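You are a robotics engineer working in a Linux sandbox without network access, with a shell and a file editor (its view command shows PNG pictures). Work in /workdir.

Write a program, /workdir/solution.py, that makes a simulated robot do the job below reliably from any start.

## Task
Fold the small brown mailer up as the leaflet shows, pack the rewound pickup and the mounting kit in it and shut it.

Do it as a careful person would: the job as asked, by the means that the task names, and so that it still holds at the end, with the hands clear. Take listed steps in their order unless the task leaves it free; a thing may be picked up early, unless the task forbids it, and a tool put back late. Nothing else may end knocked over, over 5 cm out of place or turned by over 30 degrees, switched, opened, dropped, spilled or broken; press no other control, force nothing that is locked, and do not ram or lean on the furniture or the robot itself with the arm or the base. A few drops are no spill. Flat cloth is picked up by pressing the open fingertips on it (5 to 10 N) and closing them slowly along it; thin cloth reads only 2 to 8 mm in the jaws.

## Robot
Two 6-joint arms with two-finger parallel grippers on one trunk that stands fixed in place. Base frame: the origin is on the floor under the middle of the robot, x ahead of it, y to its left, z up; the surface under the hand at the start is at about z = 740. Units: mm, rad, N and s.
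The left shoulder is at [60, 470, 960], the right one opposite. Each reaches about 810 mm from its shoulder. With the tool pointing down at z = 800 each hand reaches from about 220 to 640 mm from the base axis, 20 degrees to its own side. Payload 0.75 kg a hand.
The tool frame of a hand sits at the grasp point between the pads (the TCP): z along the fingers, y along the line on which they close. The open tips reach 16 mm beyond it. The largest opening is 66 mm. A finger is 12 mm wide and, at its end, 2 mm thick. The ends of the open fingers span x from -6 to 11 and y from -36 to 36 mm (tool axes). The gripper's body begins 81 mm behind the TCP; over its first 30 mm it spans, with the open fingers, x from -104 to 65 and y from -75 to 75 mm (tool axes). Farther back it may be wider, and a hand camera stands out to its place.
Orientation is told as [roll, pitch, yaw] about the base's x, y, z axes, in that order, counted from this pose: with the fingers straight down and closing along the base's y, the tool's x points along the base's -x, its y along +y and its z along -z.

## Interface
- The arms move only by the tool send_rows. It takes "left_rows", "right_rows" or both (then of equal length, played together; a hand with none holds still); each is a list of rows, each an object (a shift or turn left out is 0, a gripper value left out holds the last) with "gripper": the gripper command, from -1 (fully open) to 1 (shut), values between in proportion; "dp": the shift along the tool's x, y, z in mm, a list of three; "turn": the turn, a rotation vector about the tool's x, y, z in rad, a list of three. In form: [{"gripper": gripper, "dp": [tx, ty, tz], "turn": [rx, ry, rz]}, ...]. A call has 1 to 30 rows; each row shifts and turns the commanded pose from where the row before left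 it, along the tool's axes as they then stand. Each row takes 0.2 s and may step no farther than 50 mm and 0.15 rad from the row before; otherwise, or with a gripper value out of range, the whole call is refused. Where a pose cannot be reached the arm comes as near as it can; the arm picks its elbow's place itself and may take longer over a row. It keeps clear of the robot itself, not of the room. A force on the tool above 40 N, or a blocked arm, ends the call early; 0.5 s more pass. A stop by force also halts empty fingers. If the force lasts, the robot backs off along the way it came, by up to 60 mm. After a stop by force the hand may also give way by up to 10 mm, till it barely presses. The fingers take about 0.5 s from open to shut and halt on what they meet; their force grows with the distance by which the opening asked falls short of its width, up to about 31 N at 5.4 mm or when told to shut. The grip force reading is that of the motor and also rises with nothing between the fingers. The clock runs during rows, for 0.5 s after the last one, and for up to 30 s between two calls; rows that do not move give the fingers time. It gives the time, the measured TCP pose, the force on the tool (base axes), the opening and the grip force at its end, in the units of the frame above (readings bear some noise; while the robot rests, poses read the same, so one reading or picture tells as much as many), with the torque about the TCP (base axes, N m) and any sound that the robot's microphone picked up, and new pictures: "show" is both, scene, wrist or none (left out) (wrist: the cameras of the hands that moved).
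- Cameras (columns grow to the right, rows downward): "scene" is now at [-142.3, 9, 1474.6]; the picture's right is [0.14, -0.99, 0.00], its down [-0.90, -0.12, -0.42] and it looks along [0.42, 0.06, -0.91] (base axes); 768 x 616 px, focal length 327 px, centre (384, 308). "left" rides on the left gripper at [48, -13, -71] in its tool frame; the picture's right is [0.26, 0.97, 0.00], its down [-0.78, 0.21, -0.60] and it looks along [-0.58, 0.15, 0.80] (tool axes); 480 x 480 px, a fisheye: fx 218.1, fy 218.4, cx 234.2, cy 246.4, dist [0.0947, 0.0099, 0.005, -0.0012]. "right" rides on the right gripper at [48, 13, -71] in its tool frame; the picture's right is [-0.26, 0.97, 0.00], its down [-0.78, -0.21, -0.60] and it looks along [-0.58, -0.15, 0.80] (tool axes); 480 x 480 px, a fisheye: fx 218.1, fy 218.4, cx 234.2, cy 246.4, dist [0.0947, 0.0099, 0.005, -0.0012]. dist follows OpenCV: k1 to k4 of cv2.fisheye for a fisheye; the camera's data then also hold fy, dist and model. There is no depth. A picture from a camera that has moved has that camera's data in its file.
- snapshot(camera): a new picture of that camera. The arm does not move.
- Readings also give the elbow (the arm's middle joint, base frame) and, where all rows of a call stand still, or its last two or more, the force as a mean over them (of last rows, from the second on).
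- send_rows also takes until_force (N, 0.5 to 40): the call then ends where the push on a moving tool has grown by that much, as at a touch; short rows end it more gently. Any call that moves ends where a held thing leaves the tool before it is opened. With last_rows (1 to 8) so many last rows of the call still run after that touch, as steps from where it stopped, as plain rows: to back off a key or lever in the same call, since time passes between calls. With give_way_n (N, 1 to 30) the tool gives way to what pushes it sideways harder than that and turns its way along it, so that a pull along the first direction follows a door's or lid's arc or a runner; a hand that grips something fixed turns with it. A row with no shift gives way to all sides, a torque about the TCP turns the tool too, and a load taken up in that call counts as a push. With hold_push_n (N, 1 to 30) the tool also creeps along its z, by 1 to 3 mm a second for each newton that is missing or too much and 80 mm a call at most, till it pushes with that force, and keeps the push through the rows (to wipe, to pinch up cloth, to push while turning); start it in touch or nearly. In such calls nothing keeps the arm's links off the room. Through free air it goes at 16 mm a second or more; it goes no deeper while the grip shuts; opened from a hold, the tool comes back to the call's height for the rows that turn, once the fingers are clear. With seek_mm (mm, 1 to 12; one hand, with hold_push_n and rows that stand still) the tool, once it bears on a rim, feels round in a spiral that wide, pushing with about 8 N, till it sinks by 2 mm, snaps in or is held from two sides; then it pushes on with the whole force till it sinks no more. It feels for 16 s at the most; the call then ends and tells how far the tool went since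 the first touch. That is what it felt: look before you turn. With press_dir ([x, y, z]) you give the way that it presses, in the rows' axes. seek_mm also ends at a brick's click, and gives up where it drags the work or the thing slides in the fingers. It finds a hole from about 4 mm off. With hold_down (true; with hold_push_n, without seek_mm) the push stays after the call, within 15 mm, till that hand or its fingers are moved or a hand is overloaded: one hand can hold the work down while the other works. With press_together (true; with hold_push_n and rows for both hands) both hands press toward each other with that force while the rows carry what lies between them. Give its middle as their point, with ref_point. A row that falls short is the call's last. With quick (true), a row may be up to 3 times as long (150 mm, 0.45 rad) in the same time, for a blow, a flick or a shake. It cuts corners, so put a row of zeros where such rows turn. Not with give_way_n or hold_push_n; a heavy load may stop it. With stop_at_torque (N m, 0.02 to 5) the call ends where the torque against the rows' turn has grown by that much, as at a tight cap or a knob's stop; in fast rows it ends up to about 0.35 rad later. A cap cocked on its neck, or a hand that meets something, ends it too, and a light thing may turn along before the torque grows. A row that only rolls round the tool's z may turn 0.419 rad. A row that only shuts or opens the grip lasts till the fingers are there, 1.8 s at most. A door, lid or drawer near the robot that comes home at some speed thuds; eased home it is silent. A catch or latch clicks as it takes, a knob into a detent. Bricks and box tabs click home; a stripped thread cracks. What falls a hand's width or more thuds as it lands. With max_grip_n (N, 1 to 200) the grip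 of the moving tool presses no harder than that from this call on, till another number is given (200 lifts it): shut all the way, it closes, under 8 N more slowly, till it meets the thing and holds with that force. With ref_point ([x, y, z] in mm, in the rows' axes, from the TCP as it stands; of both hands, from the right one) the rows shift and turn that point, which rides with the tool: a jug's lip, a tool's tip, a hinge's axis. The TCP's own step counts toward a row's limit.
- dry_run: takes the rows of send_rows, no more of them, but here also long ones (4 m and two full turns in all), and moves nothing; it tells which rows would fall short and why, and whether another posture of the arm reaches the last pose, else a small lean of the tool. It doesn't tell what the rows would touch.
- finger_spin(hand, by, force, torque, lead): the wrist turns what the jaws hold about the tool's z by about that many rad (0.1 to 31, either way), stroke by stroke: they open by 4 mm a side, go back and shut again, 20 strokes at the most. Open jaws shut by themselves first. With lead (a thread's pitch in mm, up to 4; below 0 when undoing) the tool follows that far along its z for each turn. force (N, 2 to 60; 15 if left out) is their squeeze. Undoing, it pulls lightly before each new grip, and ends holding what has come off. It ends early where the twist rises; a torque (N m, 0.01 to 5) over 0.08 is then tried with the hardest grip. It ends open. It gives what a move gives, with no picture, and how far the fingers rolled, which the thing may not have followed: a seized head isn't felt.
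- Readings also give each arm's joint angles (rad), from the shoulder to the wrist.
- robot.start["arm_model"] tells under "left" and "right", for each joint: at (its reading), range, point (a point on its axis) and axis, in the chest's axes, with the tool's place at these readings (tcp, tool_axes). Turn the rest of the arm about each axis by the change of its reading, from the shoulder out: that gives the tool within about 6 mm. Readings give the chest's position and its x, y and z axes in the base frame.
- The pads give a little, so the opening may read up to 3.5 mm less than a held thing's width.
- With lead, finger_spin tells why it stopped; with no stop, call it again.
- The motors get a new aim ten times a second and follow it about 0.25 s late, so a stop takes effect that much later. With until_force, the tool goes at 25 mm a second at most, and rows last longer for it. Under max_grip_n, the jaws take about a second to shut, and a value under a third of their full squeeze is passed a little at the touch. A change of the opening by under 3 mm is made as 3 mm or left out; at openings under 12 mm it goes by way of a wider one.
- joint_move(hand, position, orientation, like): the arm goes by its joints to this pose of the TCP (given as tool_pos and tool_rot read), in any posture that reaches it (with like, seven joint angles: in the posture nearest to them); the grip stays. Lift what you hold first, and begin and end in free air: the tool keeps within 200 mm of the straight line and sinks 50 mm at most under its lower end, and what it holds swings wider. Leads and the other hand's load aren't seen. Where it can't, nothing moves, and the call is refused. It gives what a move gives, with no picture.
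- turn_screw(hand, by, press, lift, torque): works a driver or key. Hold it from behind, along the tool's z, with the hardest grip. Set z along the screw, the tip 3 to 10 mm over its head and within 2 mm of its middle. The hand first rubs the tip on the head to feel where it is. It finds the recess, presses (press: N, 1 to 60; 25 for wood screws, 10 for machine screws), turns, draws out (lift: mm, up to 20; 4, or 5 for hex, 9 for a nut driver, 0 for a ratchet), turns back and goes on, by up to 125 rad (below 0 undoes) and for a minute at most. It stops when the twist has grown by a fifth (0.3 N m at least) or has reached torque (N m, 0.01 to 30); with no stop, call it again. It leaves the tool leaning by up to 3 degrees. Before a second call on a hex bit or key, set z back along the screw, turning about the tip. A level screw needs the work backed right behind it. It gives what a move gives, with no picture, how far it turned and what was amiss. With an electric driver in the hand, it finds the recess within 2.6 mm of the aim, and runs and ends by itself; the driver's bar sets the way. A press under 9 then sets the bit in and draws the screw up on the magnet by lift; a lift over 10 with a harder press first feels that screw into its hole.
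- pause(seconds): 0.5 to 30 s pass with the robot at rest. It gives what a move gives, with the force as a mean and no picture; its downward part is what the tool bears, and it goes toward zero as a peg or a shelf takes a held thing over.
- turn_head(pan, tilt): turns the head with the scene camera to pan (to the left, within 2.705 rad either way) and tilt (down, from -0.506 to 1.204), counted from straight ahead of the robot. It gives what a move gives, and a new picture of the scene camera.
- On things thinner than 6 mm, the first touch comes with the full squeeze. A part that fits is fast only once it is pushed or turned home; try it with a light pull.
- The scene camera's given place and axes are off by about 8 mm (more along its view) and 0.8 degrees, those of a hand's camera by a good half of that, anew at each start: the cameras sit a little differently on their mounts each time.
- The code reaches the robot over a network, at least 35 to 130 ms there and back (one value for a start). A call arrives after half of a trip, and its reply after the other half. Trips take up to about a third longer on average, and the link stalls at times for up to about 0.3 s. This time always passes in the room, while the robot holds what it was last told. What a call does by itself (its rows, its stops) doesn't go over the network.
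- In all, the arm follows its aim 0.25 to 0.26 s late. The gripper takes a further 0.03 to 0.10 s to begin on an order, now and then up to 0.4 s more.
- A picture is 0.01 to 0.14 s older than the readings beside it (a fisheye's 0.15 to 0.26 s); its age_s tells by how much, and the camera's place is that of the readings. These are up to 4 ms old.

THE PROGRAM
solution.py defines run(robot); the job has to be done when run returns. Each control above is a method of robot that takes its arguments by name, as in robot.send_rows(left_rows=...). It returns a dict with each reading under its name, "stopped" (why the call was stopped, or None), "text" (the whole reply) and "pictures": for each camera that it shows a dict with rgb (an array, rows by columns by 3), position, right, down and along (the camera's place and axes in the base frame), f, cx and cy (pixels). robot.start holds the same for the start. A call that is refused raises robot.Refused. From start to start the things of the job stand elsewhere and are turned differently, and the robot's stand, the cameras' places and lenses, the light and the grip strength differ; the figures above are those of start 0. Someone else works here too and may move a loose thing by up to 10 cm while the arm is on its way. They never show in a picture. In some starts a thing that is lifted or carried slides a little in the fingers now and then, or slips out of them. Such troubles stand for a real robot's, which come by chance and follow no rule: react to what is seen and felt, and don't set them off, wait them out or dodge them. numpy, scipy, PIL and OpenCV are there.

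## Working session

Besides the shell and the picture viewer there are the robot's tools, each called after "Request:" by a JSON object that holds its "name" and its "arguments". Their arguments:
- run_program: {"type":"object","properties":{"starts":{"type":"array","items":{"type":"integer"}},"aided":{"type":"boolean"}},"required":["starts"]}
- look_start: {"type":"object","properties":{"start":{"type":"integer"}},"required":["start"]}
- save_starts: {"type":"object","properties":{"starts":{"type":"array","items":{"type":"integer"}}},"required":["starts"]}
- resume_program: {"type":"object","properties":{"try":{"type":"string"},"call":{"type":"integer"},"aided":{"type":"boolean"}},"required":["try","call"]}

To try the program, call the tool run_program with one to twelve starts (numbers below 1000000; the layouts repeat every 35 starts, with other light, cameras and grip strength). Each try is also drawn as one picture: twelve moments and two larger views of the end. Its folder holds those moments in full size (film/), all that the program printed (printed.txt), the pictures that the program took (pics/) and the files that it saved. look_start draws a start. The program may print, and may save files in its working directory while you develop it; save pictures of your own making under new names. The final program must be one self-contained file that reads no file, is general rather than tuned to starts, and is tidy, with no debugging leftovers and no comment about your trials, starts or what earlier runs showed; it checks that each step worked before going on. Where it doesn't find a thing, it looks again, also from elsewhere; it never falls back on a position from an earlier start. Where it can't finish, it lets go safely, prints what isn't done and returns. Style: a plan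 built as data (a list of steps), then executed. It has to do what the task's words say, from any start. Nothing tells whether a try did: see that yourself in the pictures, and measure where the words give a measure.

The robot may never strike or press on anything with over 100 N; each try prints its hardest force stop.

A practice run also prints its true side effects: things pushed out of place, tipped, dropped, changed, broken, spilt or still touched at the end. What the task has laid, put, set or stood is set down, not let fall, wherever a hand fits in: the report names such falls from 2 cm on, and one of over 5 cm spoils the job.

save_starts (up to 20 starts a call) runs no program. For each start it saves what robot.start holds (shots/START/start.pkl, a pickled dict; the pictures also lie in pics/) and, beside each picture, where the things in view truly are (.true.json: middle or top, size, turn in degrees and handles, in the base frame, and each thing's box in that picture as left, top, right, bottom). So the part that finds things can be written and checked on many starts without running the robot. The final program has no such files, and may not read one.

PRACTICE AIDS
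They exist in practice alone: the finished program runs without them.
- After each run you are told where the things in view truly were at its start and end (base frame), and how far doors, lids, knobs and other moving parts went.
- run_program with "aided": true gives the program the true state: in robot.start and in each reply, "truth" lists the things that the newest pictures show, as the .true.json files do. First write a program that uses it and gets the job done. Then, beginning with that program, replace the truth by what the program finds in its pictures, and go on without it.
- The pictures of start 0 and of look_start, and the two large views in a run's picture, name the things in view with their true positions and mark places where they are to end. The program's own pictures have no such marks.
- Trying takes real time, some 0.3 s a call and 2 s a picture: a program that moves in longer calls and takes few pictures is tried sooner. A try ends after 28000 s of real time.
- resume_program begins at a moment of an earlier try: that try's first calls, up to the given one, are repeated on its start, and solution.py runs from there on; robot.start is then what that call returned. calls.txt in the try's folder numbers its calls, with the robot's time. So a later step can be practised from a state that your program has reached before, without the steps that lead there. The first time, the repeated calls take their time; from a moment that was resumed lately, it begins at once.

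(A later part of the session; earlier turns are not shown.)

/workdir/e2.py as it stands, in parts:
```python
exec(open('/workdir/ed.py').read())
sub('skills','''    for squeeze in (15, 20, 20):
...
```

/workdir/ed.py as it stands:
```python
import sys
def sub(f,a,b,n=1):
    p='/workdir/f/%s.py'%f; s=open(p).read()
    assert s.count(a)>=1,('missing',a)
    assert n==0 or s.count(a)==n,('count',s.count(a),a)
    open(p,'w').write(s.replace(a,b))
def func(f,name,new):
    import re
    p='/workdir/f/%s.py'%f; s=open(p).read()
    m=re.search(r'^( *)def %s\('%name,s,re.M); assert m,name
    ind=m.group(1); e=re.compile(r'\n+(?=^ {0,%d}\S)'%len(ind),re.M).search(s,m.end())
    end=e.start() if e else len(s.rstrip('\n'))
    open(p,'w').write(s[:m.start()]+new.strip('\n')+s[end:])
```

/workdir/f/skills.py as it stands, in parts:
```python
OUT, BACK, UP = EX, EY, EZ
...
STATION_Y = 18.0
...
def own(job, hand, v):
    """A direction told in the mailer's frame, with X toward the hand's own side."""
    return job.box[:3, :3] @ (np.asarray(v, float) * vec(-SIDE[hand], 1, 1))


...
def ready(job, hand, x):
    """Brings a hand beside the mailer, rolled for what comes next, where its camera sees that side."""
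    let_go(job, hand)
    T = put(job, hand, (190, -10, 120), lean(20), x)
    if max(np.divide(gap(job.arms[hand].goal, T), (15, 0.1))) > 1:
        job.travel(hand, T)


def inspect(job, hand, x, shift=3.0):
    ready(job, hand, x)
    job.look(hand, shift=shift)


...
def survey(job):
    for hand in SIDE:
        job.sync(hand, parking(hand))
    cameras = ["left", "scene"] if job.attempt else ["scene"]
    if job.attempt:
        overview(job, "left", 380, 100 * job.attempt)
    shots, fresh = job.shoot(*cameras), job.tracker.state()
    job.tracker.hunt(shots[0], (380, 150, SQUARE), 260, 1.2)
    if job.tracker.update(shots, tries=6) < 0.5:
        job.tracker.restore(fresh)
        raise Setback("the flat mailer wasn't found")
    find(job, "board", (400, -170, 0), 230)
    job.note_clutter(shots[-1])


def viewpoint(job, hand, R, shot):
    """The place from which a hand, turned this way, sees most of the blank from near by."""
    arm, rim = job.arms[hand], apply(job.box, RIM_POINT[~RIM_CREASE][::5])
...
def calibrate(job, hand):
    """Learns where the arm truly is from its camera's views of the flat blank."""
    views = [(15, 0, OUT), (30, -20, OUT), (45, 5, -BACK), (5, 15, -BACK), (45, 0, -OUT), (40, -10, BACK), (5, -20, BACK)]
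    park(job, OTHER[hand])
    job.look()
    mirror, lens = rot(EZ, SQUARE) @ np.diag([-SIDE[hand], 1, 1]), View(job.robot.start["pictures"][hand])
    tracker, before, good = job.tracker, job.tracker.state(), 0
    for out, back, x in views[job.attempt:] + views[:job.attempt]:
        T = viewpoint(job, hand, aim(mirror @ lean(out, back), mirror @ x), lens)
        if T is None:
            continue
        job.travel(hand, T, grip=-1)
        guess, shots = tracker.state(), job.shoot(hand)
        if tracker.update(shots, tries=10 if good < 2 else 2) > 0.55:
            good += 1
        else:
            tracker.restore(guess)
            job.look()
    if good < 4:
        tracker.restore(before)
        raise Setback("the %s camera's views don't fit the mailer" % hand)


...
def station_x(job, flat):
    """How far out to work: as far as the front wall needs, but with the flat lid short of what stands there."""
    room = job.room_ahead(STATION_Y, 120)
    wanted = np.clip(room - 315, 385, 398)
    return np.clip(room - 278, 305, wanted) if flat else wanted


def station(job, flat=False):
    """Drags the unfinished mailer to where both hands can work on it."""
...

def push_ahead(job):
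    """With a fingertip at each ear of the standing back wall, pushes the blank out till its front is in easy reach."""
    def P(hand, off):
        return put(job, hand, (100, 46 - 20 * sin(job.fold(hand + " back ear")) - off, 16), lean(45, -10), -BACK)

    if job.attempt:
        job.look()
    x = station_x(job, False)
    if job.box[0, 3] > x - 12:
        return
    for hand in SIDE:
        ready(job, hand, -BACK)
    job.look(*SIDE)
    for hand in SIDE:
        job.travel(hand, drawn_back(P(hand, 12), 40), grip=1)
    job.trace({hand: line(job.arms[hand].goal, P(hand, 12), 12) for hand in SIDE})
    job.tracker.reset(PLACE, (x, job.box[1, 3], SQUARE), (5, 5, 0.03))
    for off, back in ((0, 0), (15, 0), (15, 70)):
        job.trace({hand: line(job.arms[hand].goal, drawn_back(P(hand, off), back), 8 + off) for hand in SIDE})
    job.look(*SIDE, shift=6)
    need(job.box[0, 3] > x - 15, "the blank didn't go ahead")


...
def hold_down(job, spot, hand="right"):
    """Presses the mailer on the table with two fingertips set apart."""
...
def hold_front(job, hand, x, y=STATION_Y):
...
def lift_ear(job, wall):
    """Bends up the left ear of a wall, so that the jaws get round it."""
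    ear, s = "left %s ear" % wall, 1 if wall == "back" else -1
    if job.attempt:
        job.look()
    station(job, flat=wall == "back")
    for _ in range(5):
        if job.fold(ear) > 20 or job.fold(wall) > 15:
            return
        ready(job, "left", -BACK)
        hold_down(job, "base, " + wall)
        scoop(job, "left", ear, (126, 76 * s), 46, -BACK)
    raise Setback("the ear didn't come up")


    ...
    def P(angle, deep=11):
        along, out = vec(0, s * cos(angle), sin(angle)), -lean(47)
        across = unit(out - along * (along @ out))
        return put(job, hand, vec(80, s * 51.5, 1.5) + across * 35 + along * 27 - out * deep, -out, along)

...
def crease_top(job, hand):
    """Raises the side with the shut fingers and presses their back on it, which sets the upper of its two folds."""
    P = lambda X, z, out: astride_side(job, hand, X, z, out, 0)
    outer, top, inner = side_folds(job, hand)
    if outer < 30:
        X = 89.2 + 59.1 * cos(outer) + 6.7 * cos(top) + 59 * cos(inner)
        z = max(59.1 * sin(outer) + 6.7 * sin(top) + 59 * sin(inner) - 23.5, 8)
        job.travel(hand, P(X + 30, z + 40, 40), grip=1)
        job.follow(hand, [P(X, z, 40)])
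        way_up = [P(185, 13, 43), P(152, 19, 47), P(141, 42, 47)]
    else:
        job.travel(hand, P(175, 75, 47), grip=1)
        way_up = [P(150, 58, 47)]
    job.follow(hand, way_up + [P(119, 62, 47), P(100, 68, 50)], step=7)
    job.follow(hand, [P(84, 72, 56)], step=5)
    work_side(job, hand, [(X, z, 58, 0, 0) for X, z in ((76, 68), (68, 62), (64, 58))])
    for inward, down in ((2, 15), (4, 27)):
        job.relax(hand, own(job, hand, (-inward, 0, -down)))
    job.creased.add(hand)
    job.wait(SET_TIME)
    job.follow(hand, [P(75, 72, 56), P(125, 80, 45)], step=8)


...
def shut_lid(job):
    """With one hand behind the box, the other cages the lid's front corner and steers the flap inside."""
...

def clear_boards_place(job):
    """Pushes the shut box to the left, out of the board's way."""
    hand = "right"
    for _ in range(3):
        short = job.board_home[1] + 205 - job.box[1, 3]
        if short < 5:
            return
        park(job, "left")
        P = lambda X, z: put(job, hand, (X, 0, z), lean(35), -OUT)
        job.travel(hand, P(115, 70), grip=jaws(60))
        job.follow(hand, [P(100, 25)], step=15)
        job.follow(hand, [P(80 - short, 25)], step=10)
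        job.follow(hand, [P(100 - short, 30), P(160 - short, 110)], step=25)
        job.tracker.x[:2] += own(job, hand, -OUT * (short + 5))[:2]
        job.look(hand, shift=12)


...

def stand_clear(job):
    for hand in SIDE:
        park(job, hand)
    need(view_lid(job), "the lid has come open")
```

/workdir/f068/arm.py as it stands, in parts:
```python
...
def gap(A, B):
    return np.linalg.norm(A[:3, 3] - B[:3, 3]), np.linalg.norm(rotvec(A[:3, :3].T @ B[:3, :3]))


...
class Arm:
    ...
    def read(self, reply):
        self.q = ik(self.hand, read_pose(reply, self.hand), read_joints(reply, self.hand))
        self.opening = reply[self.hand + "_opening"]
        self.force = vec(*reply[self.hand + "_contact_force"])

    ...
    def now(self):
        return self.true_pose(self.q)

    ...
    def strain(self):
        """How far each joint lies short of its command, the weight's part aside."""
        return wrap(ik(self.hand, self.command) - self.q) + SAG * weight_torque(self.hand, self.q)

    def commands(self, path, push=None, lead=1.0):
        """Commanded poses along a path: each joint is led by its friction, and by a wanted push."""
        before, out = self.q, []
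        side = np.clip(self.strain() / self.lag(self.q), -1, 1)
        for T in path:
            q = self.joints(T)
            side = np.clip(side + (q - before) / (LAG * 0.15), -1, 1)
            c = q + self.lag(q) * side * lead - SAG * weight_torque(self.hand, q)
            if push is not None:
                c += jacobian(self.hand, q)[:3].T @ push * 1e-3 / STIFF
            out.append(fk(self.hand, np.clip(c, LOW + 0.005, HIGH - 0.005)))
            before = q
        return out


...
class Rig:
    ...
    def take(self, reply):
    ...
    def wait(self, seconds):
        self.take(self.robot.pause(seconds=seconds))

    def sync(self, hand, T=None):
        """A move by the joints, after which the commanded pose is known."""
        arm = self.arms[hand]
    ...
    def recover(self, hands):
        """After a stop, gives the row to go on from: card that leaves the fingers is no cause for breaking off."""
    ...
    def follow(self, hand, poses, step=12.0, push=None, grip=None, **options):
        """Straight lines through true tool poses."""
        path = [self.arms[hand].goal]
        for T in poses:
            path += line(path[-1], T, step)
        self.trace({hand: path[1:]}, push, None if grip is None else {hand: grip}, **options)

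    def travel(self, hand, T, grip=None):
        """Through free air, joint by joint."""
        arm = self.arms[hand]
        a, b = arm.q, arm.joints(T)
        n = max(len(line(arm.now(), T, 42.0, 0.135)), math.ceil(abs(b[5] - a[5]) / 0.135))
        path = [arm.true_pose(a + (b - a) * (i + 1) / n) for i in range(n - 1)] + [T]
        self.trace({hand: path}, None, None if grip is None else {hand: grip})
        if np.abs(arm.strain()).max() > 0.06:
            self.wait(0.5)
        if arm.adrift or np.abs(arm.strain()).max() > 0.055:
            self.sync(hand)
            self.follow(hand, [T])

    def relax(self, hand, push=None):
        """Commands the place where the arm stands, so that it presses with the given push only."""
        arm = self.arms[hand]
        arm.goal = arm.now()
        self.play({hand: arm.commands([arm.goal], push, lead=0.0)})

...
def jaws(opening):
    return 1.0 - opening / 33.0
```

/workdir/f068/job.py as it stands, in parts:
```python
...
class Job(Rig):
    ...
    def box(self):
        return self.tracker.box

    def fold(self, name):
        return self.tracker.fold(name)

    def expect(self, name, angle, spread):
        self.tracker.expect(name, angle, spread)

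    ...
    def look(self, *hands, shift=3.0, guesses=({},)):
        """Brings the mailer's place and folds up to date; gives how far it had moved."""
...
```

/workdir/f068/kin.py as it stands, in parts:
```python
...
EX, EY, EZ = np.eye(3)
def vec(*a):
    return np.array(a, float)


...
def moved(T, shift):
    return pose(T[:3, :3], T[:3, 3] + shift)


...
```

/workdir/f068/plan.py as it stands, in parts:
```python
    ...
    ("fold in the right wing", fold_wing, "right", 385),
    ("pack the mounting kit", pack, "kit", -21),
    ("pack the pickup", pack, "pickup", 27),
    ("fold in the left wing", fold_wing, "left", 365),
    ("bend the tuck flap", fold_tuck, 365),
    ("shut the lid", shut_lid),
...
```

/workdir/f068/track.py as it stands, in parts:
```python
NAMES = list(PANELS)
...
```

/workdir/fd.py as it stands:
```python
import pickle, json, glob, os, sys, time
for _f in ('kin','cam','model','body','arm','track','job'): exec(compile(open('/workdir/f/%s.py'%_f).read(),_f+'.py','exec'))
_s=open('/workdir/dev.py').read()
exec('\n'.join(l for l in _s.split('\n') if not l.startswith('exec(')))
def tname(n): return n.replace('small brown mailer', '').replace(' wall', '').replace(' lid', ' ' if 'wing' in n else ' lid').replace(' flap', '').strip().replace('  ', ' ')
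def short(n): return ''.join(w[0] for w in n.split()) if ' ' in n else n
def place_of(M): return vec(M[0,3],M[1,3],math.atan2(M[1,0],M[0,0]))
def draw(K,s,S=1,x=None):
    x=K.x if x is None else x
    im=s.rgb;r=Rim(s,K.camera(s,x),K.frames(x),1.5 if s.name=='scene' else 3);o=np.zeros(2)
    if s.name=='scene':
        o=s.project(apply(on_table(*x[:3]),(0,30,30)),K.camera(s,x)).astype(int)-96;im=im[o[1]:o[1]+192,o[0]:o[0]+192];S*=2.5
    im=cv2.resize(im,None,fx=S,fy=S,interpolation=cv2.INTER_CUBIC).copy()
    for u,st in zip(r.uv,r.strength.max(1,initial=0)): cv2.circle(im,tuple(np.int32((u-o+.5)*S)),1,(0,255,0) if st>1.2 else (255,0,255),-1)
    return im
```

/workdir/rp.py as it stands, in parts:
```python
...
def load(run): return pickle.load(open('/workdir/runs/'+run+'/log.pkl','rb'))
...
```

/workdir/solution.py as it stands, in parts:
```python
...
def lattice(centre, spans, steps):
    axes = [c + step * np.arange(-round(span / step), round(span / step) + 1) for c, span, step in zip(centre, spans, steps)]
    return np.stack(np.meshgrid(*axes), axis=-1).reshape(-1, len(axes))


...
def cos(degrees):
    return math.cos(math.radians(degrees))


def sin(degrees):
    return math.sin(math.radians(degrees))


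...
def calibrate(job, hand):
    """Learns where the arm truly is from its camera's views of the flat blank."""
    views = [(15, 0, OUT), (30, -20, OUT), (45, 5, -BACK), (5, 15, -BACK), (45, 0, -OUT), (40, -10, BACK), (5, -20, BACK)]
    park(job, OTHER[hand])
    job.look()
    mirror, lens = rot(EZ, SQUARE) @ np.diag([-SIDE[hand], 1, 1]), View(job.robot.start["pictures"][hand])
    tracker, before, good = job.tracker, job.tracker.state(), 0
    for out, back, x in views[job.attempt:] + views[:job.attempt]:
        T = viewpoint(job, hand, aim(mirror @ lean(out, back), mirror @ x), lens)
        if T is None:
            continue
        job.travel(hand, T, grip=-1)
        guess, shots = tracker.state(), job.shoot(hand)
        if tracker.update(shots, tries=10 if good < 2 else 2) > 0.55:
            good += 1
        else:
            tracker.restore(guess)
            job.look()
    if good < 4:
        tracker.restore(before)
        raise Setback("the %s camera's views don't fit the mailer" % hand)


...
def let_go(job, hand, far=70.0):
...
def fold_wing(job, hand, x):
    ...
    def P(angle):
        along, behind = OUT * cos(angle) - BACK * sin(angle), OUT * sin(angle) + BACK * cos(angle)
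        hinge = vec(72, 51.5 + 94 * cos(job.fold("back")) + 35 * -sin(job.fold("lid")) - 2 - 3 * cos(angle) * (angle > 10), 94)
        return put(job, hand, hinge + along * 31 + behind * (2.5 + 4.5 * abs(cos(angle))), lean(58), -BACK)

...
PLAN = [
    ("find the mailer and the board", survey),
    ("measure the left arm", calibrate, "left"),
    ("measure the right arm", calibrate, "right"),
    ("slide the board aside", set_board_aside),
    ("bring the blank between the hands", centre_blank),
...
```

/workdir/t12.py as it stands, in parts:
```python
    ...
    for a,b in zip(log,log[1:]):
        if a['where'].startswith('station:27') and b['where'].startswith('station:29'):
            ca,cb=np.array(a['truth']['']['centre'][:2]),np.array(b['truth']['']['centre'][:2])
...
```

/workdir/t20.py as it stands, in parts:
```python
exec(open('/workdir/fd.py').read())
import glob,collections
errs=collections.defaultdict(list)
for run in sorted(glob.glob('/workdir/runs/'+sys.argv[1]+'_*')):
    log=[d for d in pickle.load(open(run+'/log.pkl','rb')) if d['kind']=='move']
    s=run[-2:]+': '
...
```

```bash
cd /workdir; cat > t21.py <<'E'
exec(open('/workdir/fd.py').read())
import glob
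for pat in sys.argv[1:]:
  for run in sorted(glob.glob('/workdir/runs/'+pat+'_*')):
    try: log=[d for d in pickle.load(open(run+'/log.pkl','rb')) if d['kind'] in('move','shot')]
    except Exception as e: continue
    for p,d in zip(log,log[1:]):
        for n in d['truth']:
            if n in NAMES or n not in p['truth']: continue
            a,b=np.array(p['truth'][n]['centre']),np.array(d['truth'][n]['centre'])
            if np.linalg.norm(a-b)>18 and not d['where'].startswith(('slide','station:29','carry','push_ahead','clear_boards')) :
                print(run[-11:],d['n'],d['where'],repr(n),a.round(),b.round(),'prev seen',p['truth'][n]['call'])
E
python3 t21.py 068 066 063 059 | cut -c1-170 | head -50; grep -il "someone\|slid\b\|slip" runs/06*/*.txt | head
```

```text
Traceback (most recent call last):
  File "/workdir/t21.py", line 10, in <module>
    a,b=np.array(p['truth'][n]['centre']),np.array(d['truth'][n]['centre'])
                 ~~~~~~~~~~~~~^^^^^^^^^^
KeyError: 'centre'
```

```bash
cd /workdir; ./sh_ 068_start73 167 235 150 | grep -v "^  ... scoop:18"
```

```text
L 167 calibrate:13 l share 0.95 off 0.0 0.0 0.0°
  168 station:24 l at -82 -14 61 err 21 -94 31 F -9 -9 4 op 0 | | 386 18 -93 
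  170 station:24 r at 103 75 33 err 0 -5 3 F 10 -12 5 op 0 | | 385 18 -93 
L 174 station:25 slr share 0.97 off -0.1 0.4 0.1°
  175 station:27 r at 103 79 5 err -0 -1 3 F 11 -12 9 op 0 | | 386 18 -93 
  176 station:29 r at 101 82 5 err -0 -5 2 F 12 -19 15 op 0 | | 390 17 -92 
  177 station:30 r at 101 78 50 err 1 -1 -0 F -9 15 -8 op 0 | | 390 17 -91 
L 181 station:32 slr share 0.97 off 0.0 0.1 0.1°
  182 ready:5 l at -188 -8 120 err 2 2 -0 F 8 11 -5 op 0 | | 390 17 -91 
  183 ready:5 r at 190 -12 119 err 0 -2 -1 F -8 12 -6 op 0 | | 391 17 -91 
  184 hold_down:11 r at 89 14 32 err 2 -2 1 F 8 -9 6 op 60 | | 390 17 -91 
L 187 hold_down:12 sl share 0.96 off 0.1 -0.1 0.1°
  188 hold_down:13 r at 68 14 8 err -1 -1 2 F 8 -9 8 op 60 | | 391 17 -92 
  189 hold_down:15 r at 68 14 8 err -0 0 -0 F -1 3 18 op 60 | | 391 17 -92 
  190 scoop:6 l at -100 77 25 err -2 2 -2 F -13 -15 3 op 66 | | 391 17 -92 
L 193 scoop:7 sl share 0.96 off -0.2 0.1 0.6°
  194 scoop:8 l at -100 75 2 err -1 0 2 F -8 -10 9 op 66 | | 391 17 -92 
  195 scoop:9 l at -101 75 2 err -1 -0 0 F -7 -8 2 op 66 | | 391 17 -92 
  196 scoop:10 l at -105 76 2 err -3 1 -0 F -0 2 2 op 42 | | 391 16 -92 
  197 scoop:12 l at -104 76 2 err -7 3 1 F -18 -13 7 op 43 | | 392 16 -93 
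  208 scoop:21 l at -75 72 75 err -1 1 2 F 6 7 -6 op 42 | | 393 15 -93 
  209 ready:5 l at -190 -13 118 err 1 6 -2 F 6 11 -2 op 42 | | 393 15 -93 
L 212 scoop:23 sl share 0.95 off -0.1 -0.2 0.1°
  213 scoop:6 l at -101 74 30 err -3 -1 2 F -13 -15 3 op 66 | | 393 15 -93 
L 216 scoop:7 sl share 0.96 off -0.1 0.1 -0.0°
  217 scoop:8 l at -98 77 2 err -0 1 2 F -12 -16 5 op 66 | | 393 15 -93 
  218 scoop:9 l at -98 77 2 err 0 0 0 F 8 11 3 op 66 | | 393 15 -93 
  219 scoop:10 l at -105 77 2 err -4 3 -0 F -5 -5 1 op 42 | | 393 14 -94 
  220 scoop:12 l at -104 78 2 err -8 4 1 F -17 -17 5 op 43 | | 394 14 -94 
  231 scoop:21 l at -75 74 73 err -1 2 -1 F -1 -1 -8 op 42 | lbe=35 | 395 13 -95 
  232 ready:5 l at -187 -15 119 err 5 3 -1 F 6 12 -3 op 42 | | 395 13 -95 
L 235 scoop:23 sl share 0.93 off -0.2 -0.2 0.4°
```

```bash
cd /workdir; sed -i "s/if n in NAMES or n not in p\['truth'\]: continue/if n in NAMES or n not in p['truth'] or 'centre' not in d['truth'][n]: continue/" t21.py; python3 t21.py 068 066 063 059 | cut -c1-170 | head -50; ls runs/068_start73
```

```text
066_start47 495 crease_top:9 'rewound pickup' [ 400. -295.  756.] [ 400. -258.  756.] prev seen 494
066_start47 671 ready:5 '' [386.   2. 741.] [414. -91. 741.] prev seen 670
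066_start47 671 ready:5 'mounting kit' [388.  24. 751.] [416. -67. 751.] prev seen 670
066_start47 679 grasp:17 '' [414. -91. 741.] [435. -86. 758.] prev seen 678
066_start47 679 grasp:17 'mounting kit' [416. -67. 751.] [465. -72. 760.] prev seen 678
063_start49 457 crease_top:8 'mounting kit' [ 367. -316.  756.] [ 368. -277.  756.] prev seen 456
059_start36 91 station:24 '' [383.  74. 742.] [381.  30. 741.] prev seen 90
059_start38 83 station:24 '' [399. 228. 742.] [371.  67. 741.] prev seen 82
059_start38 96 station:24 '' [370.  65. 742.] [389.  31. 742.] prev seen 95
059_start40 84 station:24 '' [289. 170. 742.] [342.  33. 742.] prev seen 83
059_start40 229 station:24 '' [343.  15. 742.] [384.  18. 742.] prev seen 228
059_start46 83 station:24 '' [329. 196. 742.] [362.  58. 742.] prev seen 82
059_start46 96 station:24 '' [361.  56. 742.] [379.  30. 742.] prev seen 95
059_start53 83 station:24 '' [395. 105. 742.] [396.  32. 742.] prev seen 82
059_start57 84 station:24 '' [374. 113. 742.] [388.  22. 742.] prev seen 83
059_start61 99 station:24 '' [406.  76. 742.] [403.  28. 741.] prev seen 98
059_start62 91 station:24 '' [405.  68. 741.] [402.  23. 742.] prev seen 90
059_start67 92 station:24 '' [397.  71. 742.] [389.  25. 741.] prev seen 91
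calls.txt
film
film.png
log.pkl
out.txt
pics
printed.txt
solution.py
```

```bash
cd /workdir; ./sh_ 066_start47 636 720 190; grep -E '^(XX|--)' runs/066_start47/out.txt | tail -12 | cut -c1-150
```

```text
S 638 grasp:14 pickup right fit 0.83 at 401 -258 -5 off -1 -1 1 age 0
  639 grasp:17 r at 259 15 12 err -1 1 4 F -0 -2 11 op 40 | | 385 2 -89 
  640 grasp:18 r at 257 20 12 err -3 6 16 F 11 -18 32 op 41 | | 385 2 -89 
XX 640 the fingers came down on the pickup
  646 stand_down:8 r at 256 20 12 err -0 0 0 F -2 -1 2 op 40 | | 385 2 -89 
  647 stand_down:9 r at 256 22 13 err -0 1 1 F -3 3 -1 op 48 | | 385 2 -89 
  648 stand_down:10 r at 255 -7 95 err 0 1 -1 F -8 10 -7 op 48 | | 385 2 -89 
  650 ready:5 r at 190 -10 119 err 1 0 -1 F 6 -12 0 op 48 | | 385 2 -89 
L 653 pack:7 sr share 0.94 off -0.8 -0.2 -0.2° lt 69/87~3 li 109/93~3
  654 pack:10 r at 128 -44 90 err -1 1 -0 F 8 -5 4 op 40 | | 385 2 -89 
  655 pack:11 r at 27 0 85 err 1 0 -1 F 16 -9 1 op 40 | | 385 2 -89 
S 657 peer_into_box:2 pickup right fit 0.41 at 399 -29 -15 off -4 228 -9 age 0
  658 grasp:17 r at 32 14 11 err 1 0 -0 F 10 -6 5 op 40 | | 385 2 -89 
  659 grasp:18 r at 30 14 6 err -3 3 7 F 16 -11 11 op 40 | | 386 3 -89 
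  660 grasp:22 r at 33 13 9 err -0 -0 -2 F -17 11 -8 op 40 | | 386 3 -89 
  661 grasp:23 r at 33 12 11 err 1 -1 0 F -20 11 -8 op 40 | | 386 3 -89 
  662 grasp:25 r at 33 12 11 err 1 -1 1 F -6 4 -8 op 0 | | 386 3 -89 
XX 662 the jaws missed the pickup
  668 release:2 r at 32 12 12 err -0 -1 2 F -17 10 -8 op 27 | | 386 3 -89 
  669 release:3 r at 32 13 34 err -0 0 -1 F 2 -1 -7 op 27 | | 386 3 -89 
  671 ready:5 r at 97 -38 120 err -0 2 -0 F -9 12 -3 op 27 | rw=73 | 415 -90 -90 
L 674 pack:7 sr share 0.10 off -96.6 -38.4 -0.2° rw 91/73~2 lt 69/87~4 li 109/93~4
L 674 pack:7 sr share 0.94 off -1.1 -1.4 -0.5° rw 90/73~2 lt 70/87~3 li 109/93~3
  675 pack:10 r at 128 -47 90 err -1 0 -0 F -9 9 -4 op 40 | | 415 -90 -90 
  676 pack:11 r at 27 -2 86 err 1 -1 -0 F 12 -9 1 op 40 | | 415 -90 -90 
S 678 peer_into_box:2 pickup right fit 0.43 at 435 -135 43 off 31 122 49 age 0
  679 grasp:17 r at 46 18 22 err -2 2 11 F 23 -13 16 op 40 | back=85 lid=-15 | 436 -85 -110 19
!! 680 grasp:18  4 (right hand): the force on the tool passed its limit at 40 N (the readings are from after the stop); th []
  680 grasp:18 r at 44 18 21 err -4 2 22 F -13 6 2 op 39 | | 436 -84 -110 17
XX 680 a move was stopped:  4 (right hand): the force on the tool passed its limit at 40 N (the readings are from after the stop)
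  686 stand_down:8 r at 45 17 21 err 0 0 -0 F 3 -2 1 op 40 | | 437 -84 -110 18
  687 stand_down:9 r at 45 19 23 err 1 2 2 F 11 -5 3 op 46 | lid=-10 | 437 -84 -110 20
  688 stand_down:10 r at 29 36 109 err 5 -3 2 F 9 -4 2 op 48 | back=89 lid=-5 | 427 -79 -110 18
-- 18 fold in the right front ear from call 427 t 768.3
-- 19 fold in the right back ear from call 453 t 819.7
-- 20 bend up the right side from call 465 t 848.9
-- 21 roll and lock the right side from call 492 t 884.8
XX 529 the side's tab didn't click into its slot
-- 22 fold in the right wing from call 583 t 1066.2
-- 23 pack the mounting kit from call 595 t 1093.3
-- 24 pack the pickup from call 627 t 1147.0
XX 640 the fingers came down on the pickup
XX 662 the jaws missed the pickup
XX 680 a move was stopped: stopped in row 4 (right hand): the force on the tool passed its limit at 40 N (the readings are from after the stop); the c
XX GAVE UP
```

```bash
cd /workdir; ls -t v | head -40 | tr '\n' ' '; ls v | grep -i -E 'leaf|lf' ; ls | tr '\n' ' '; cat start0/pics/000_scene.true.json 2>/dev/null | head -c 1500
```

```text
p.png a.png all2.png all1.png all0.png b.png NOTES.md __pycache__ an1.py an2.py an3.py an4.py an5.py dev.py dry e1.py e2.py ed.py f f057 f059 f063 f066 f068 fd.py feas.py fits.pkl fits2.pkl flatfit.py geo.py mk o pics pics.py rp.py rs.py runs sc.py sh_ shots side.py solution.py src start0 t1.py t10.py t11.py t12.py t13.py t14.py t15.py t16.py t17.py t18.py t19.py t2.py t20.py t21.py t3.py t4.py t5.py t6.py t7.py t8.py t8o.py t9.py tr.py v 
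```

```bash
cd /workdir; ls shots | head -50 | tr '\n' ' '; ls pics | head
```

```text
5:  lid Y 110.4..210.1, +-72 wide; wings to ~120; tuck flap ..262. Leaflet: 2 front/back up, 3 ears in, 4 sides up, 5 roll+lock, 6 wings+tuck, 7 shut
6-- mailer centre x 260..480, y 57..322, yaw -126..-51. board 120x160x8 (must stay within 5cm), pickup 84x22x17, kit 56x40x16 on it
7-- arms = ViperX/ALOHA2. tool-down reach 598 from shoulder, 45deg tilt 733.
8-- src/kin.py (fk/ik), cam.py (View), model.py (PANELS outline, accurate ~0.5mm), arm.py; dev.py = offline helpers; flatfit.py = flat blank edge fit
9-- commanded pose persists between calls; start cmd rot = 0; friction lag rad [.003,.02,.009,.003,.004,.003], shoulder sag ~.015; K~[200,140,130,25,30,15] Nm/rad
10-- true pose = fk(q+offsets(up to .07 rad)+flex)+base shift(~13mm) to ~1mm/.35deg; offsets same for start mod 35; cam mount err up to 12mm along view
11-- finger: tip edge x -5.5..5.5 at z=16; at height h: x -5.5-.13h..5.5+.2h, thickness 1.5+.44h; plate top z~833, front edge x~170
--
0 1 10 11 12 13 14 15 16 17 18 19 2 20 21 22 23 24 25 26 27 28 29 3 30 31 32 33 34 4 5 6 7 8 9 
```

View /workdir/runs/068_start70/film.png

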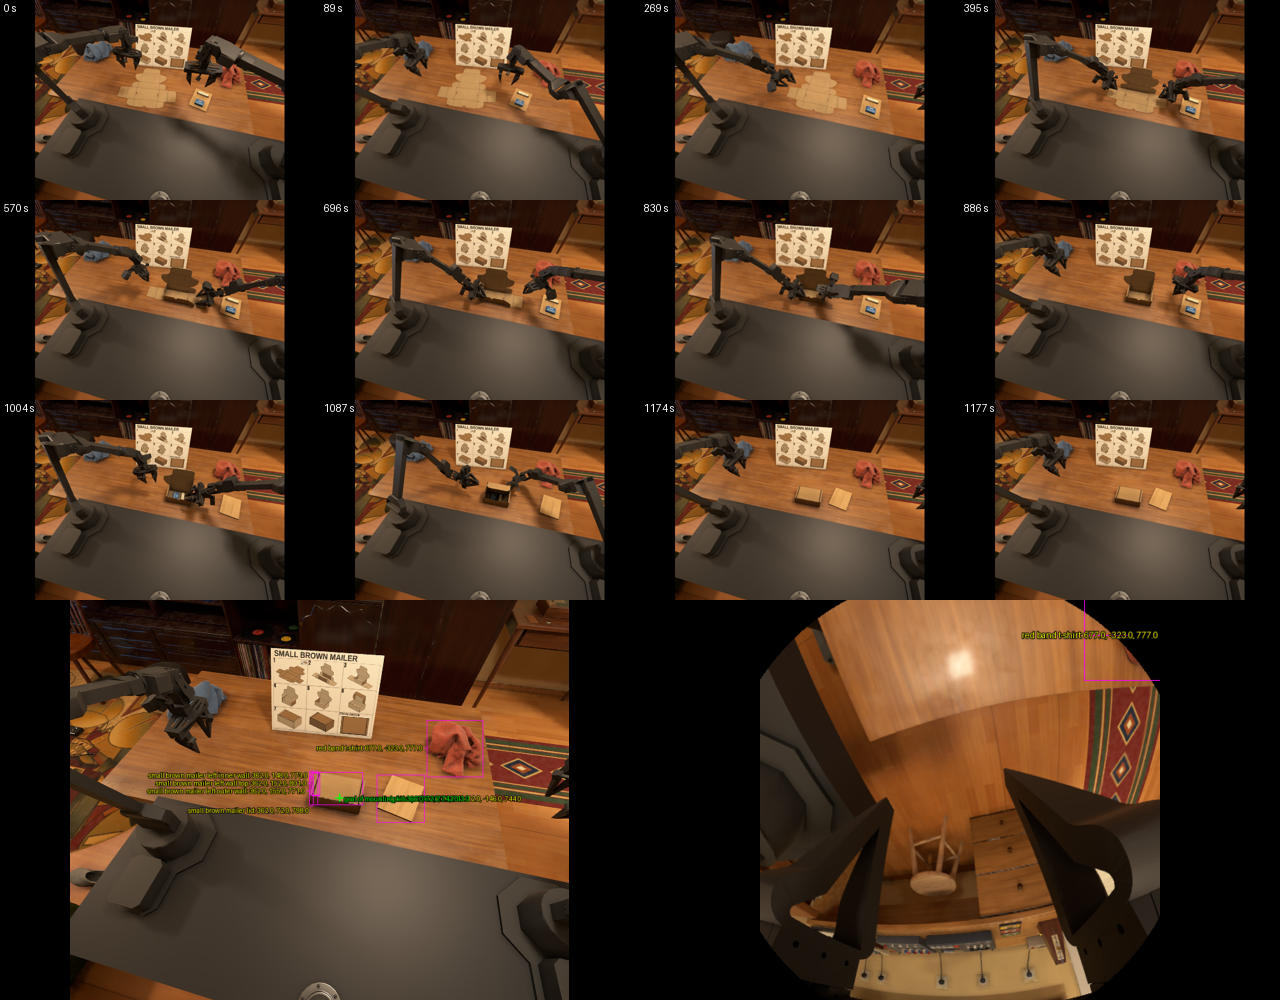

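```bash
cd /workdir; cat > e3.py <<'E'
exec(open('/workdir/ed.py').read())
sub('arm','''        self.take(self.robot.pause(seconds=seconds))
''','''        self.take(self.robot.pause(seconds=seconds))
        if self.reply["stopped"]:
            self.recover([])
''')
sub('arm','''        if np.abs(arm.strain()).max() > 0.06:
            self.wait(0.5)
        if arm.adrift or np.abs(arm.strain()).max() > 0.055:
            self.sync(hand)
''','''        if arm.astray():
            self.wait(0.5)
        if arm.adrift or arm.astray():
            self.sync(hand)
''')
sub('arm','''    def commands(self, path''','''    def astray(self):
        """Whether the arm is farther from its goal than it comes to rest in free air."""
        return np.abs(self.strain()).max() > 0.055 or gap(self.now(), self.goal)[0] > 8

    def commands(self, path''')
sub('skills','''    for inward, down in ((2, 15), (4, 27)):
        job.relax(hand, own(job, hand, (-inward, 0, -down)))
''','''    job.relax(hand, own(job, hand, (-2, 0, -15)))
    more = np.clip((31 - np.linalg.norm(job.arms[hand].force)) / 1.5, 0, 12)
    job.relax(hand, own(job, hand, (-4, 0, -15 - more)))
''')
sub('skills','''        job.look()
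        station(job)
        ready(job, "left", BACK - OUT)
''','''        job.look()
        if job.fold("left outer") < 12:
            station(job)
        elif math.dist(job.box[:2, 3], (station_x(job, False), STATION_Y)) > 25:
            hold_front(job, "right", station_x(job, False))
        ready(job, "left", BACK - OUT)
''')
sub('skills','''    if job.attempt:
        inspect(job, hand, -BACK, shift=8)
    if job.fold(wall) > 62:
        return
    if job.attempt:
        lift_ear(job, wall)
    hold_down(job, "flap")
    start = max(job.fold(wall), 0)
    job.travel(hand, moved(P(start, -35), EZ * 10), grip=jaws(26 + start / 3))
    job.follow(hand, [P(start, -22), P(start)], step=8)
''','''    if job.attempt:
        job.expect(ear, 12, 14)
        inspect(job, hand, -BACK, shift=8)
    if job.fold(wall) > 62:
        return
    if job.attempt:
        lift_ear(job, wall)
    hold_down(job, "flap")
    start = max(job.fold(wall), 0)
    job.travel(hand, moved(P(start, -35), EZ * 10), grip=jaws(42))
    job.follow(hand, [P(start, -22), P(start, -7)], step=8)
    job.follow(hand, [P(start)], step=4, grip=jaws(24 + start / 3), ramp=True)
''')
sub('skills','job.fold(ear) > 20 or job.fold(wall) > 15','job.fold(ear) > 23 or job.fold(wall) > 15')
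sub('skills','''def stand_clear(job):
''','''def stand_clear(job):
    if job.attempt:
        shut_lid(job)
''')
sub('plan','''    ("pack the mounting kit", pack, "kit", -21),
    ("pack the pickup", pack, "pickup", 27),
''','''    ("pack the pickup", pack, "pickup", 27),
    ("pack the mounting kit", pack, "kit", -21),
''')
E
python3 e3.py; grep -n "def hold_down" -A20 f/skills.py | head -24; awk 'length>120 {print FILENAME": "FNR": "length}' f/{kin,cam,model,body,arm,track,job,skills,plan}.py
```

```text
283:def hold_down(job, spot, hand="right"):
284-    """Presses the mailer on the table with two fingertips set apart."""
285-    if job.holds.get(hand) == spot:
286-        return
287-    X, Y, out, opening = PRESS_SPOTS[spot]
288-    if hand in job.holds:
289-        let_go(job, hand, 15)
290-    else:
291-        ready(job, hand, OUT)
292-    low = 5.5 * sin(out)
293-    P = lambda height: put(job, hand, (X, Y, height + low), lean(out), OUT)
294-    job.travel(hand, drawn_back(P(10), 25), grip=jaws(opening))
295-    need(job.look(OTHER[hand]) < 15, "the mailer has moved")
296-    job.follow(hand, [P(10), P(2)], step=6)
297-    job.holds[hand] = spot
298-    job.relax(hand, -EZ * 20)
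299-    need(apply(job.arms[hand].now(), TIP)[2] < TABLE + 9 + low, "the hand didn't come down on the card")
300-
301-
302-def front_grip(job, hand):
303-    return put(job, hand, (38, -53, 48), lean(45), -OUT)
f/track.py: 129: 125
f/skills.py: 119: 122
f/skills.py: 614: 127
```

```bash
cd /workdir; cat > e3.py <<'E'
exec(open('/workdir/ed.py').read())
sub('skills','''            hold_front(job, "right", station_x(job, False))
''','''            hold_front(job, "right", station_x(job, False))
            let_go(job, "right")
''')
sub('track','''    axes = [c + step * np.arange(-round(span / step), round(span / step) + 1) for c, span, step in zip(centre, spans, steps)]
''','''    counts = [round(span / step) for span, step in zip(spans, steps)]
    axes = [c + step * np.arange(-n, n + 1) for c, step, n in zip(centre, steps, counts)]
''')
sub('skills','''    views = [(15, 0, OUT), (30, -20, OUT), (45, 5, -BACK), (5, 15, -BACK), (45, 0, -OUT), (40, -10, BACK), (5, -20, BACK)]
''','''    views = [(15, 0, OUT), (30, -20, OUT), (45, 5, -BACK), (5, 15, -BACK),
             (45, 0, -OUT), (40, -10, BACK), (5, -20, BACK)]
''')
sub('skills','''        hinge = vec(72, 51.5 + 94 * cos(job.fold("back")) + 35 * -sin(job.fold("lid")) - 2 - 3 * cos(angle) * (angle > 10), 94)
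''','''        Y = 49.5 + 94 * cos(job.fold("back")) - 35 * sin(job.fold("lid"))
        hinge = vec(72, Y - 3 * cos(angle) * (angle > 10), 94)
''')
s=open('f/kin.py').read()
if not s.startswith('"""'):
    open('f/kin.py','w').write('''"""Folds a flat roll-end mailer, packs a pickup and a mounting kit in it and shuts it.

A model of the mailer's panels is fitted to the edges in the cameras' pictures. The same fit tells the mailer's place,
how far each crease is folded, and the errors of the arms and cameras. The job is the list PLAN at the end of the
file; each step checks its result and is tried again where it fails. Lengths are in mm and creases in degrees.
"""
'''+s)
E
python3 e3.py; ./mk final; python3 - <<'E'
import ast,re
src=open('/workdir/solution.py').read(); t=ast.parse(src)
names=set()
for n in ast.walk(t):
    if isinstance(n,(ast.FunctionDef,ast.ClassDef)): names.add(n.name)
    if isinstance(n,ast.Name) and isinstance(n.ctx,ast.Store): names.add(n.id)
    if isinstance(n,ast.Attribute) and isinstance(n.ctx,ast.Store): names.add(n.attr)
    if isinstance(n,ast.arg): names.add(n.arg)
print([n for n in names if len(re.findall(r'\b'+n+r'\b',src))<2])
for f in ast.walk(t):
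    if isinstance(f,ast.FunctionDef):
        st={n.id for n in ast.walk(f) if isinstance(n,ast.Name) and isinstance(n.ctx,ast.Store)}|{a.arg for a in f.args.args}
        ld={n.id for n in ast.walk(f) if isinstance(n,ast.Name) and isinstance(n.ctx,ast.Load)}
        if st-ld-{'_','self'}: print(f.name,st-ld)
print(len(src.splitlines()), len(src))
E
rm -rf f069; cp -r f f069
```

```text
['run']
1816 77234
```

Request:
{"name": "run_program", "arguments": {"starts": [76,77,78,80,81,82,83,84,85,86,87,88], "aided": false}}

```text
start 76: the program ran to its end; ended at 1167 s after 663 calls; force stops 0; side effects: none; picture: runs/069_start76/film.png
truly, at the start (base frame, mm): small brown mailer middle [340.0, 142.0, 741.0], turned -65.0 degrees; rewound pickup middle [318.0, -162.0, 756.0], turned -139.0 degrees; small brown mailer inside top [344.0, 144.0, 743.0], turned -65.0 degrees; mounting kit middle [372.0, -225.0, 756.0], turned -139.0 degrees; small brown mailer back wall middle [414.0, 176.0, 741.0], turned to -0.0 degrees (shut 90.0, open 0.0); small brown mailer left back ear middle [369.0, 268.0, 741.0], turned to 0.0 degrees (shut 90.0, open 0.0); small brown mailer left outer wall middle [293.0, 245.0, 741.0], turned to -0.0 degrees (shut 90.0, open 0.0); small brown mailer lid middle [486.0, 209.0, 741.0], turned to -0.0 degrees (shut 90.0, open 0.0); small brown mailer right back ear middle [455.0, 82.0, 741.0], turned to 0.0 degrees (shut 90.0, open 0.0); small brown mailer front wall middle [267.0, 108.0, 741.0], turned to 0.0 degrees (shut 90.0, open 0.0); small brown mailer right outer wall middle [387.0, 39.0, 741.0], turned to -0.0 degrees (shut 90.0, open 0.0); small brown mailer left lid wing middle [447.0, 294.0, 741.0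], turned to 0.0 degrees (shut 90.0, open 0.0); small brown mailer left wall top middle [279.0, 275.0, 741.0], turned to -0.0 degrees (shut 90.0, open 0.0); small brown mailer left front ear middle [225.0, 202.0, 741.0], turned to -0.0 degrees (shut 90.0, open 0.0); small brown mailer right lid wing middle [525.0, 124.0, 741.0], turned to 0.0 degrees (shut 90.0, open 0.0); small brown mailer right wall top middle [401.0, 10.0, 741.0], turned to -0.0 degrees (shut 90.0, open 0.0)
truly, at the end (base frame, mm): red band t-shirt middle [627.0, -423.0, 777.0], its own corners (two of the hem, then the upper outer ends) [[686.0, -397.0, 741.0], [636.0, -444.0, 741.0], [522.0, -411.0, 745.0], [601.0, -382.0, 741.0]], the middle of its top edge [615.0, -409.0, 816.0], 16% lying open; order board middle [351.0, -195.0, 744.0], turned -139.0 degrees; small brown mailer left wall top middle [368.0, 99.0, 801.0], turned to 86.0 degrees (shut 90.0, open 0.0); small brown mailer left outer wall middle [369.0, 102.0, 771.0], turned to 89.5 degrees (shut 90.0, open 0.0); blue shorts middle [664.0, 697.0, 771.0], its own corners (two of the hem, then the upper outer ends) [[631.0, 644.0, 741.0], [731.0, 605.0, 741.0], [733.0, 781.0, 741.0], [602.0, 724.0, 742.0]], the middle of its top edge [579.0, 782.0, 741.0], 20% lying open; small brown mailer left inner wall middle [368.0, 95.0, 772.0], turned to 93.3 degrees (shut 90.0, open 0.0); small brown mailer right wall top middle [366.0, -62.0, 801.0], turned to 82.4 degrees (shut 90.0, open 0.0)
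truly, parts that move: small brown mailer back wall turns from 90 (shut) to 0 (open) degrees: -0 at the start, -0 to 146.2 on the way, 91.2 at the end; small brown mailer left back ear turns from 90 (shut) to 0 (open) degrees: 0 at the start, -37.4 to 144.3 on the way, 89.5 at the end; small brown mailer left outer wall turns from 90 (shut) to 0 (open) degrees: -0 at the start, -0 to 91.3 on the way, 89.5 at the end; small brown mailer lid turns from 90 (shut) to 0 (open) degrees: -0 at the start, -3.1 to 91.5 on the way, 91.5 at the end; small brown mailer right back ear turns from 90 (shut) to 0 (open) degrees: 0 at the start, -27 to 146.2 on the way, 89.5 at the end; small brown mailer front wall turns from 90 (shut) to 0 (open) degrees: 0 at the start, 0 to 146.8 on the way, 89.3 at the end; small brown mailer right outer wall turns from 90 (shut) to 0 (open) degrees: -0 at the start, -6.3 to 90.4 on the way, 89.6 at the end; small brown mailer left lid wing turns from 90 (shut) to 0 (open) degrees: 0 at the start, 0 to 146.7 on the way, 89 at the end
The mailer is folded, packed and shut.

start 77: the program ran to its end; ended at 1208 s after 664 calls; force stops 0; side effects: none; picture: runs/069_start77/film.png
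truly, at the start (base frame, mm): small brown mailer middle [302.0, 68.0, 741.0], turned -88.0 degrees; rewound pickup middle [410.0, -174.0, 756.0], turned 130.0 degrees; small brown mailer inside top [306.0, 68.0, 743.0], turned -88.0 degrees; mounting kit middle [347.0, -226.0, 756.0], turned 130.0 degrees; small brown mailer back wall middle [383.0, 71.0, 741.0], turned to -0.0 degrees (shut 90.0, open 0.0); small brown mailer left back ear middle [378.0, 173.0, 741.0], turned to 0.0 degrees (shut 90.0, open 0.0); small brown mailer lid middle [463.0, 74.0, 741.0], turned to -0.0 degrees (shut 90.0, open 0.0); small brown mailer left lid wing middle [459.0, 167.0, 741.0], turned to 0.0 degrees (shut 90.0, open 0.0); small brown mailer left outer wall middle [298.0, 181.0, 741.0], turned to -0.0 degrees (shut 90.0, open 0.0); small brown mailer left wall top middle [297.0, 214.0, 741.0], turned to -0.0 degrees (shut 90.0, open 0.0); small brown mailer right back ear middle [385.0, -31.0, 741.0], turned to 0.0 degrees (shut 90.0, open 0.0); small brown mailer tuck flap middle [538.0, 77.0, 741.0], turned to -0.0 degrees (shut 90.0, open 0.0); small brown mailer right lid wing middle [466.0, -19.0, 741.0], turned to 0.0 degrees (shut 90.0, open 0.0); small brown mailer left inner wall middle [296.0, 246.0, 741.0], turned to -0.0 degrees (shut 90.0, open 0.0); small brown mailer front wall middle [222.0, 65.0, 741.0], turned to 0.0 degrees (shut 90.0, open 0.0); small brown mailer right outer wall middle [306.0, -45.0, 741.0], turned to -0.0 degrees (shut 90.0, open 0.0)
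truly, at the end (base frame, mm): order board middle [379.0, -203.0, 744.0], turned 130.0 degrees; red band t-shirt middle [627.0, -423.0, 777.0], its own corners (two of the hem, then the upper outer ends) [[686.0, -397.0, 741.0], [636.0, -444.0, 741.0], [522.0, -411.0, 745.0], [601.0, -382.0, 741.0]], the middle of its top edge [615.0, -409.0, 816.0], 16% lying open; small brown mailer left wall top middle [366.0, 89.0, 801.0], turned to 86.4 degrees (shut 90.0, open 0.0); small brown mailer left outer wall middle [366.0, 92.0, 771.0], turned to 89.5 degrees (shut 90.0, open 0.0); small brown mailer left inner wall middle [365.0, 85.0, 772.0], turned to 92.8 degrees (shut 90.0, open 0.0); small brown mailer right wall top middle [359.0, -71.0, 801.0], turned to 82.3 degrees (shut 90.0, open 0.0); blue shorts middle [664.0, 697.0, 771.0], its own corners (two of the hem, then the upper outer ends) [[631.0, 644.0, 741.0], [731.0, 605.0, 741.0], [733.0, 781.0, 741.0], [602.0, 724.0, 742.0]], the middle of its top edge [579.0, 782.0, 741.0], 20% lying open; small brown mailer right outer wall middle [358.0, -75.0, 771.0], turned to 89.6 degrees (shut 90.0, open 0.0)
truly, parts that move: small brown mailer back wall turns from 90 (shut) to 0 (open) degrees: -0 at the start, -0 to 146.4 on the way, 91.2 at the end; small brown mailer left back ear turns from 90 (shut) to 0 (open) degrees: 0 at the start, -38.2 to 148.6 on the way, 89.5 at the end; small brown mailer lid turns from 90 (shut) to 0 (open) degrees: -0 at the start, -3.3 to 91.5 on the way, 91.5 at the end; small brown mailer left lid wing turns from 90 (shut) to 0 (open) degrees: 0 at the start, 0 to 154.6 on the way, 91.9 at the end; small brown mailer left outer wall turns from 90 (shut) to 0 (open) degrees: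 -0 at the start, -0 to 91 on the way, 89.5 at the end; small brown mailer left wall top turns from 90 (shut) to 0 (open) degrees: -0 at the start, -0.1 to 97.1 on the way, 86.4 at the end; small brown mailer right back ear turns from 90 (shut) to 0 (open) degrees: 0 at the start, -28.2 to 147 on the way, 89.5 at the end; small brown mailer tuck flap turns from 90 (shut) to 0 (open) degrees: -0 at the start, -0 to 114.7 on the way, 88.1 at the end
The mailer is folded, packed and shut.

start 78: the program ran to its end; ended at 1270 s after 695 calls; force stops 0; side effects: none; picture: runs/069_start78/film.png
truly, at the start (base frame, mm): small brown mailer middle [281.0, 155.0, 741.0], turned -93.0 degrees; rewound pickup middle [384.0, -156.0, 756.0], turned 121.0 degrees; small brown mailer inside top [285.0, 155.0, 743.0], turned -93.0 degrees; mounting kit middle [313.0, -198.0, 756.0], turned 121.0 degrees; order board middle [346.0, -178.0, 744.0], turned 121.0 degrees; small brown mailer right inner wall middle [272.0, -23.0, 741.0], turned to -0.0 degrees (shut 90.0, open 0.0); small brown mailer left back ear middle [366.0, 253.0, 741.0], turned to 0.0 degrees (shut 90.0, open 0.0); small brown mailer left lid wing middle [446.0, 240.0, 741.0], turned to 0.0 degrees (shut 90.0, open 0.0); small brown mailer back wall middle [362.0, 151.0, 741.0], turned to -0.0 degrees (shut 90.0, open 0.0); small brown mailer right wall top middle [274.0, 9.0, 741.0], turned to -0.0 degrees (shut 90.0, open 0.0); small brown mailer lid middle [441.0, 147.0, 741.0], turned to -0.0 degrees (shut 90.0, open 0.0); small brown mailer left outer wall middle [287.0, 268.0, 741.0], turned to -0.0 degrees (shut 90.0, open 0.0); small brown mailer right back ear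 middle [355.0, 49.0, 741.0], turned to 0.0 degrees (shut 90.0, open 0.0); small brown mailer left wall top middle [288.0, 301.0, 741.0], turned to -0.0 degrees (shut 90.0, open 0.0); small brown mailer right outer wall middle [275.0, 42.0, 741.0], turned to -0.0 degrees (shut 90.0, open 0.0); small brown mailer left inner wall middle [290.0, 332.0, 741.0], turned to -0.0 degrees (shut 90.0, open 0.0)
truly, at the end (base frame, mm): red band t-shirt middle [627.0, -373.0, 777.0], its own corners (two of the hem, then the upper outer ends) [[686.0, -347.0, 741.0], [636.0, -394.0, 741.0], [522.0, -361.0, 745.0], [601.0, -332.0, 741.0]], the middle of its top edge [616.0, -359.0, 816.0], 16% lying open; order board middle [345.0, -178.0, 744.0], turned 121.0 degrees; small brown mailer left wall top middle [367.0, 106.0, 801.0], turned to 87.0 degrees (shut 90.0, open 0.0); small brown mailer left outer wall middle [367.0, 109.0, 771.0], turned to 89.5 degrees (shut 90.0, open 0.0); small brown mailer left inner wall middle [366.0, 102.0, 772.0], turned to 92.3 degrees (shut 90.0, open 0.0)
truly, parts that move: small brown mailer right inner wall turns from 90 (shut) to 0 (open) degrees: -0 at the start, -0 to 109.1 on the way, 96.6 at the end; small brown mailer left back ear turns from 90 (shut) to 0 (open) degrees: 0 at the start, -37.2 to 144.3 on the way, 89.4 at the end; small brown mailer left lid wing turns from 90 (shut) to 0 (open) degrees: 0 at the start, -0.2 to 154.8 on the way, 92 at the end; small brown mailer back wall turns from 90 (shut) to 0 (open) degrees: -0 at the start, -0 to 145.9 on the way, 91.2 at the end; small brown mailer right wall top turns from 90 (shut) to 0 (open) degrees: -0 at the start, -0.5 to 98.7 on the way, 82.7 at the end; small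 brown mailer lid turns from 90 (shut) to 0 (open) degrees: -0 at the start, -2.7 to 91.5 on the way, 91.5 at the end; small brown mailer left outer wall turns from 90 (shut) to 0 (open) degrees: -0 at the start, -0 to 91.9 on the way, 89.5 at the end; small brown mailer right back ear turns from 90 (shut) to 0 (open) degrees: 0 at the start, -25.9 to 145 on the way, 89.5 at the end
The mailer is folded, packed and shut.

start 80: the program ran to its end; ended at 1180 s after 661 calls; force stops 0; side effects: none; picture: runs/069_start80/film.png
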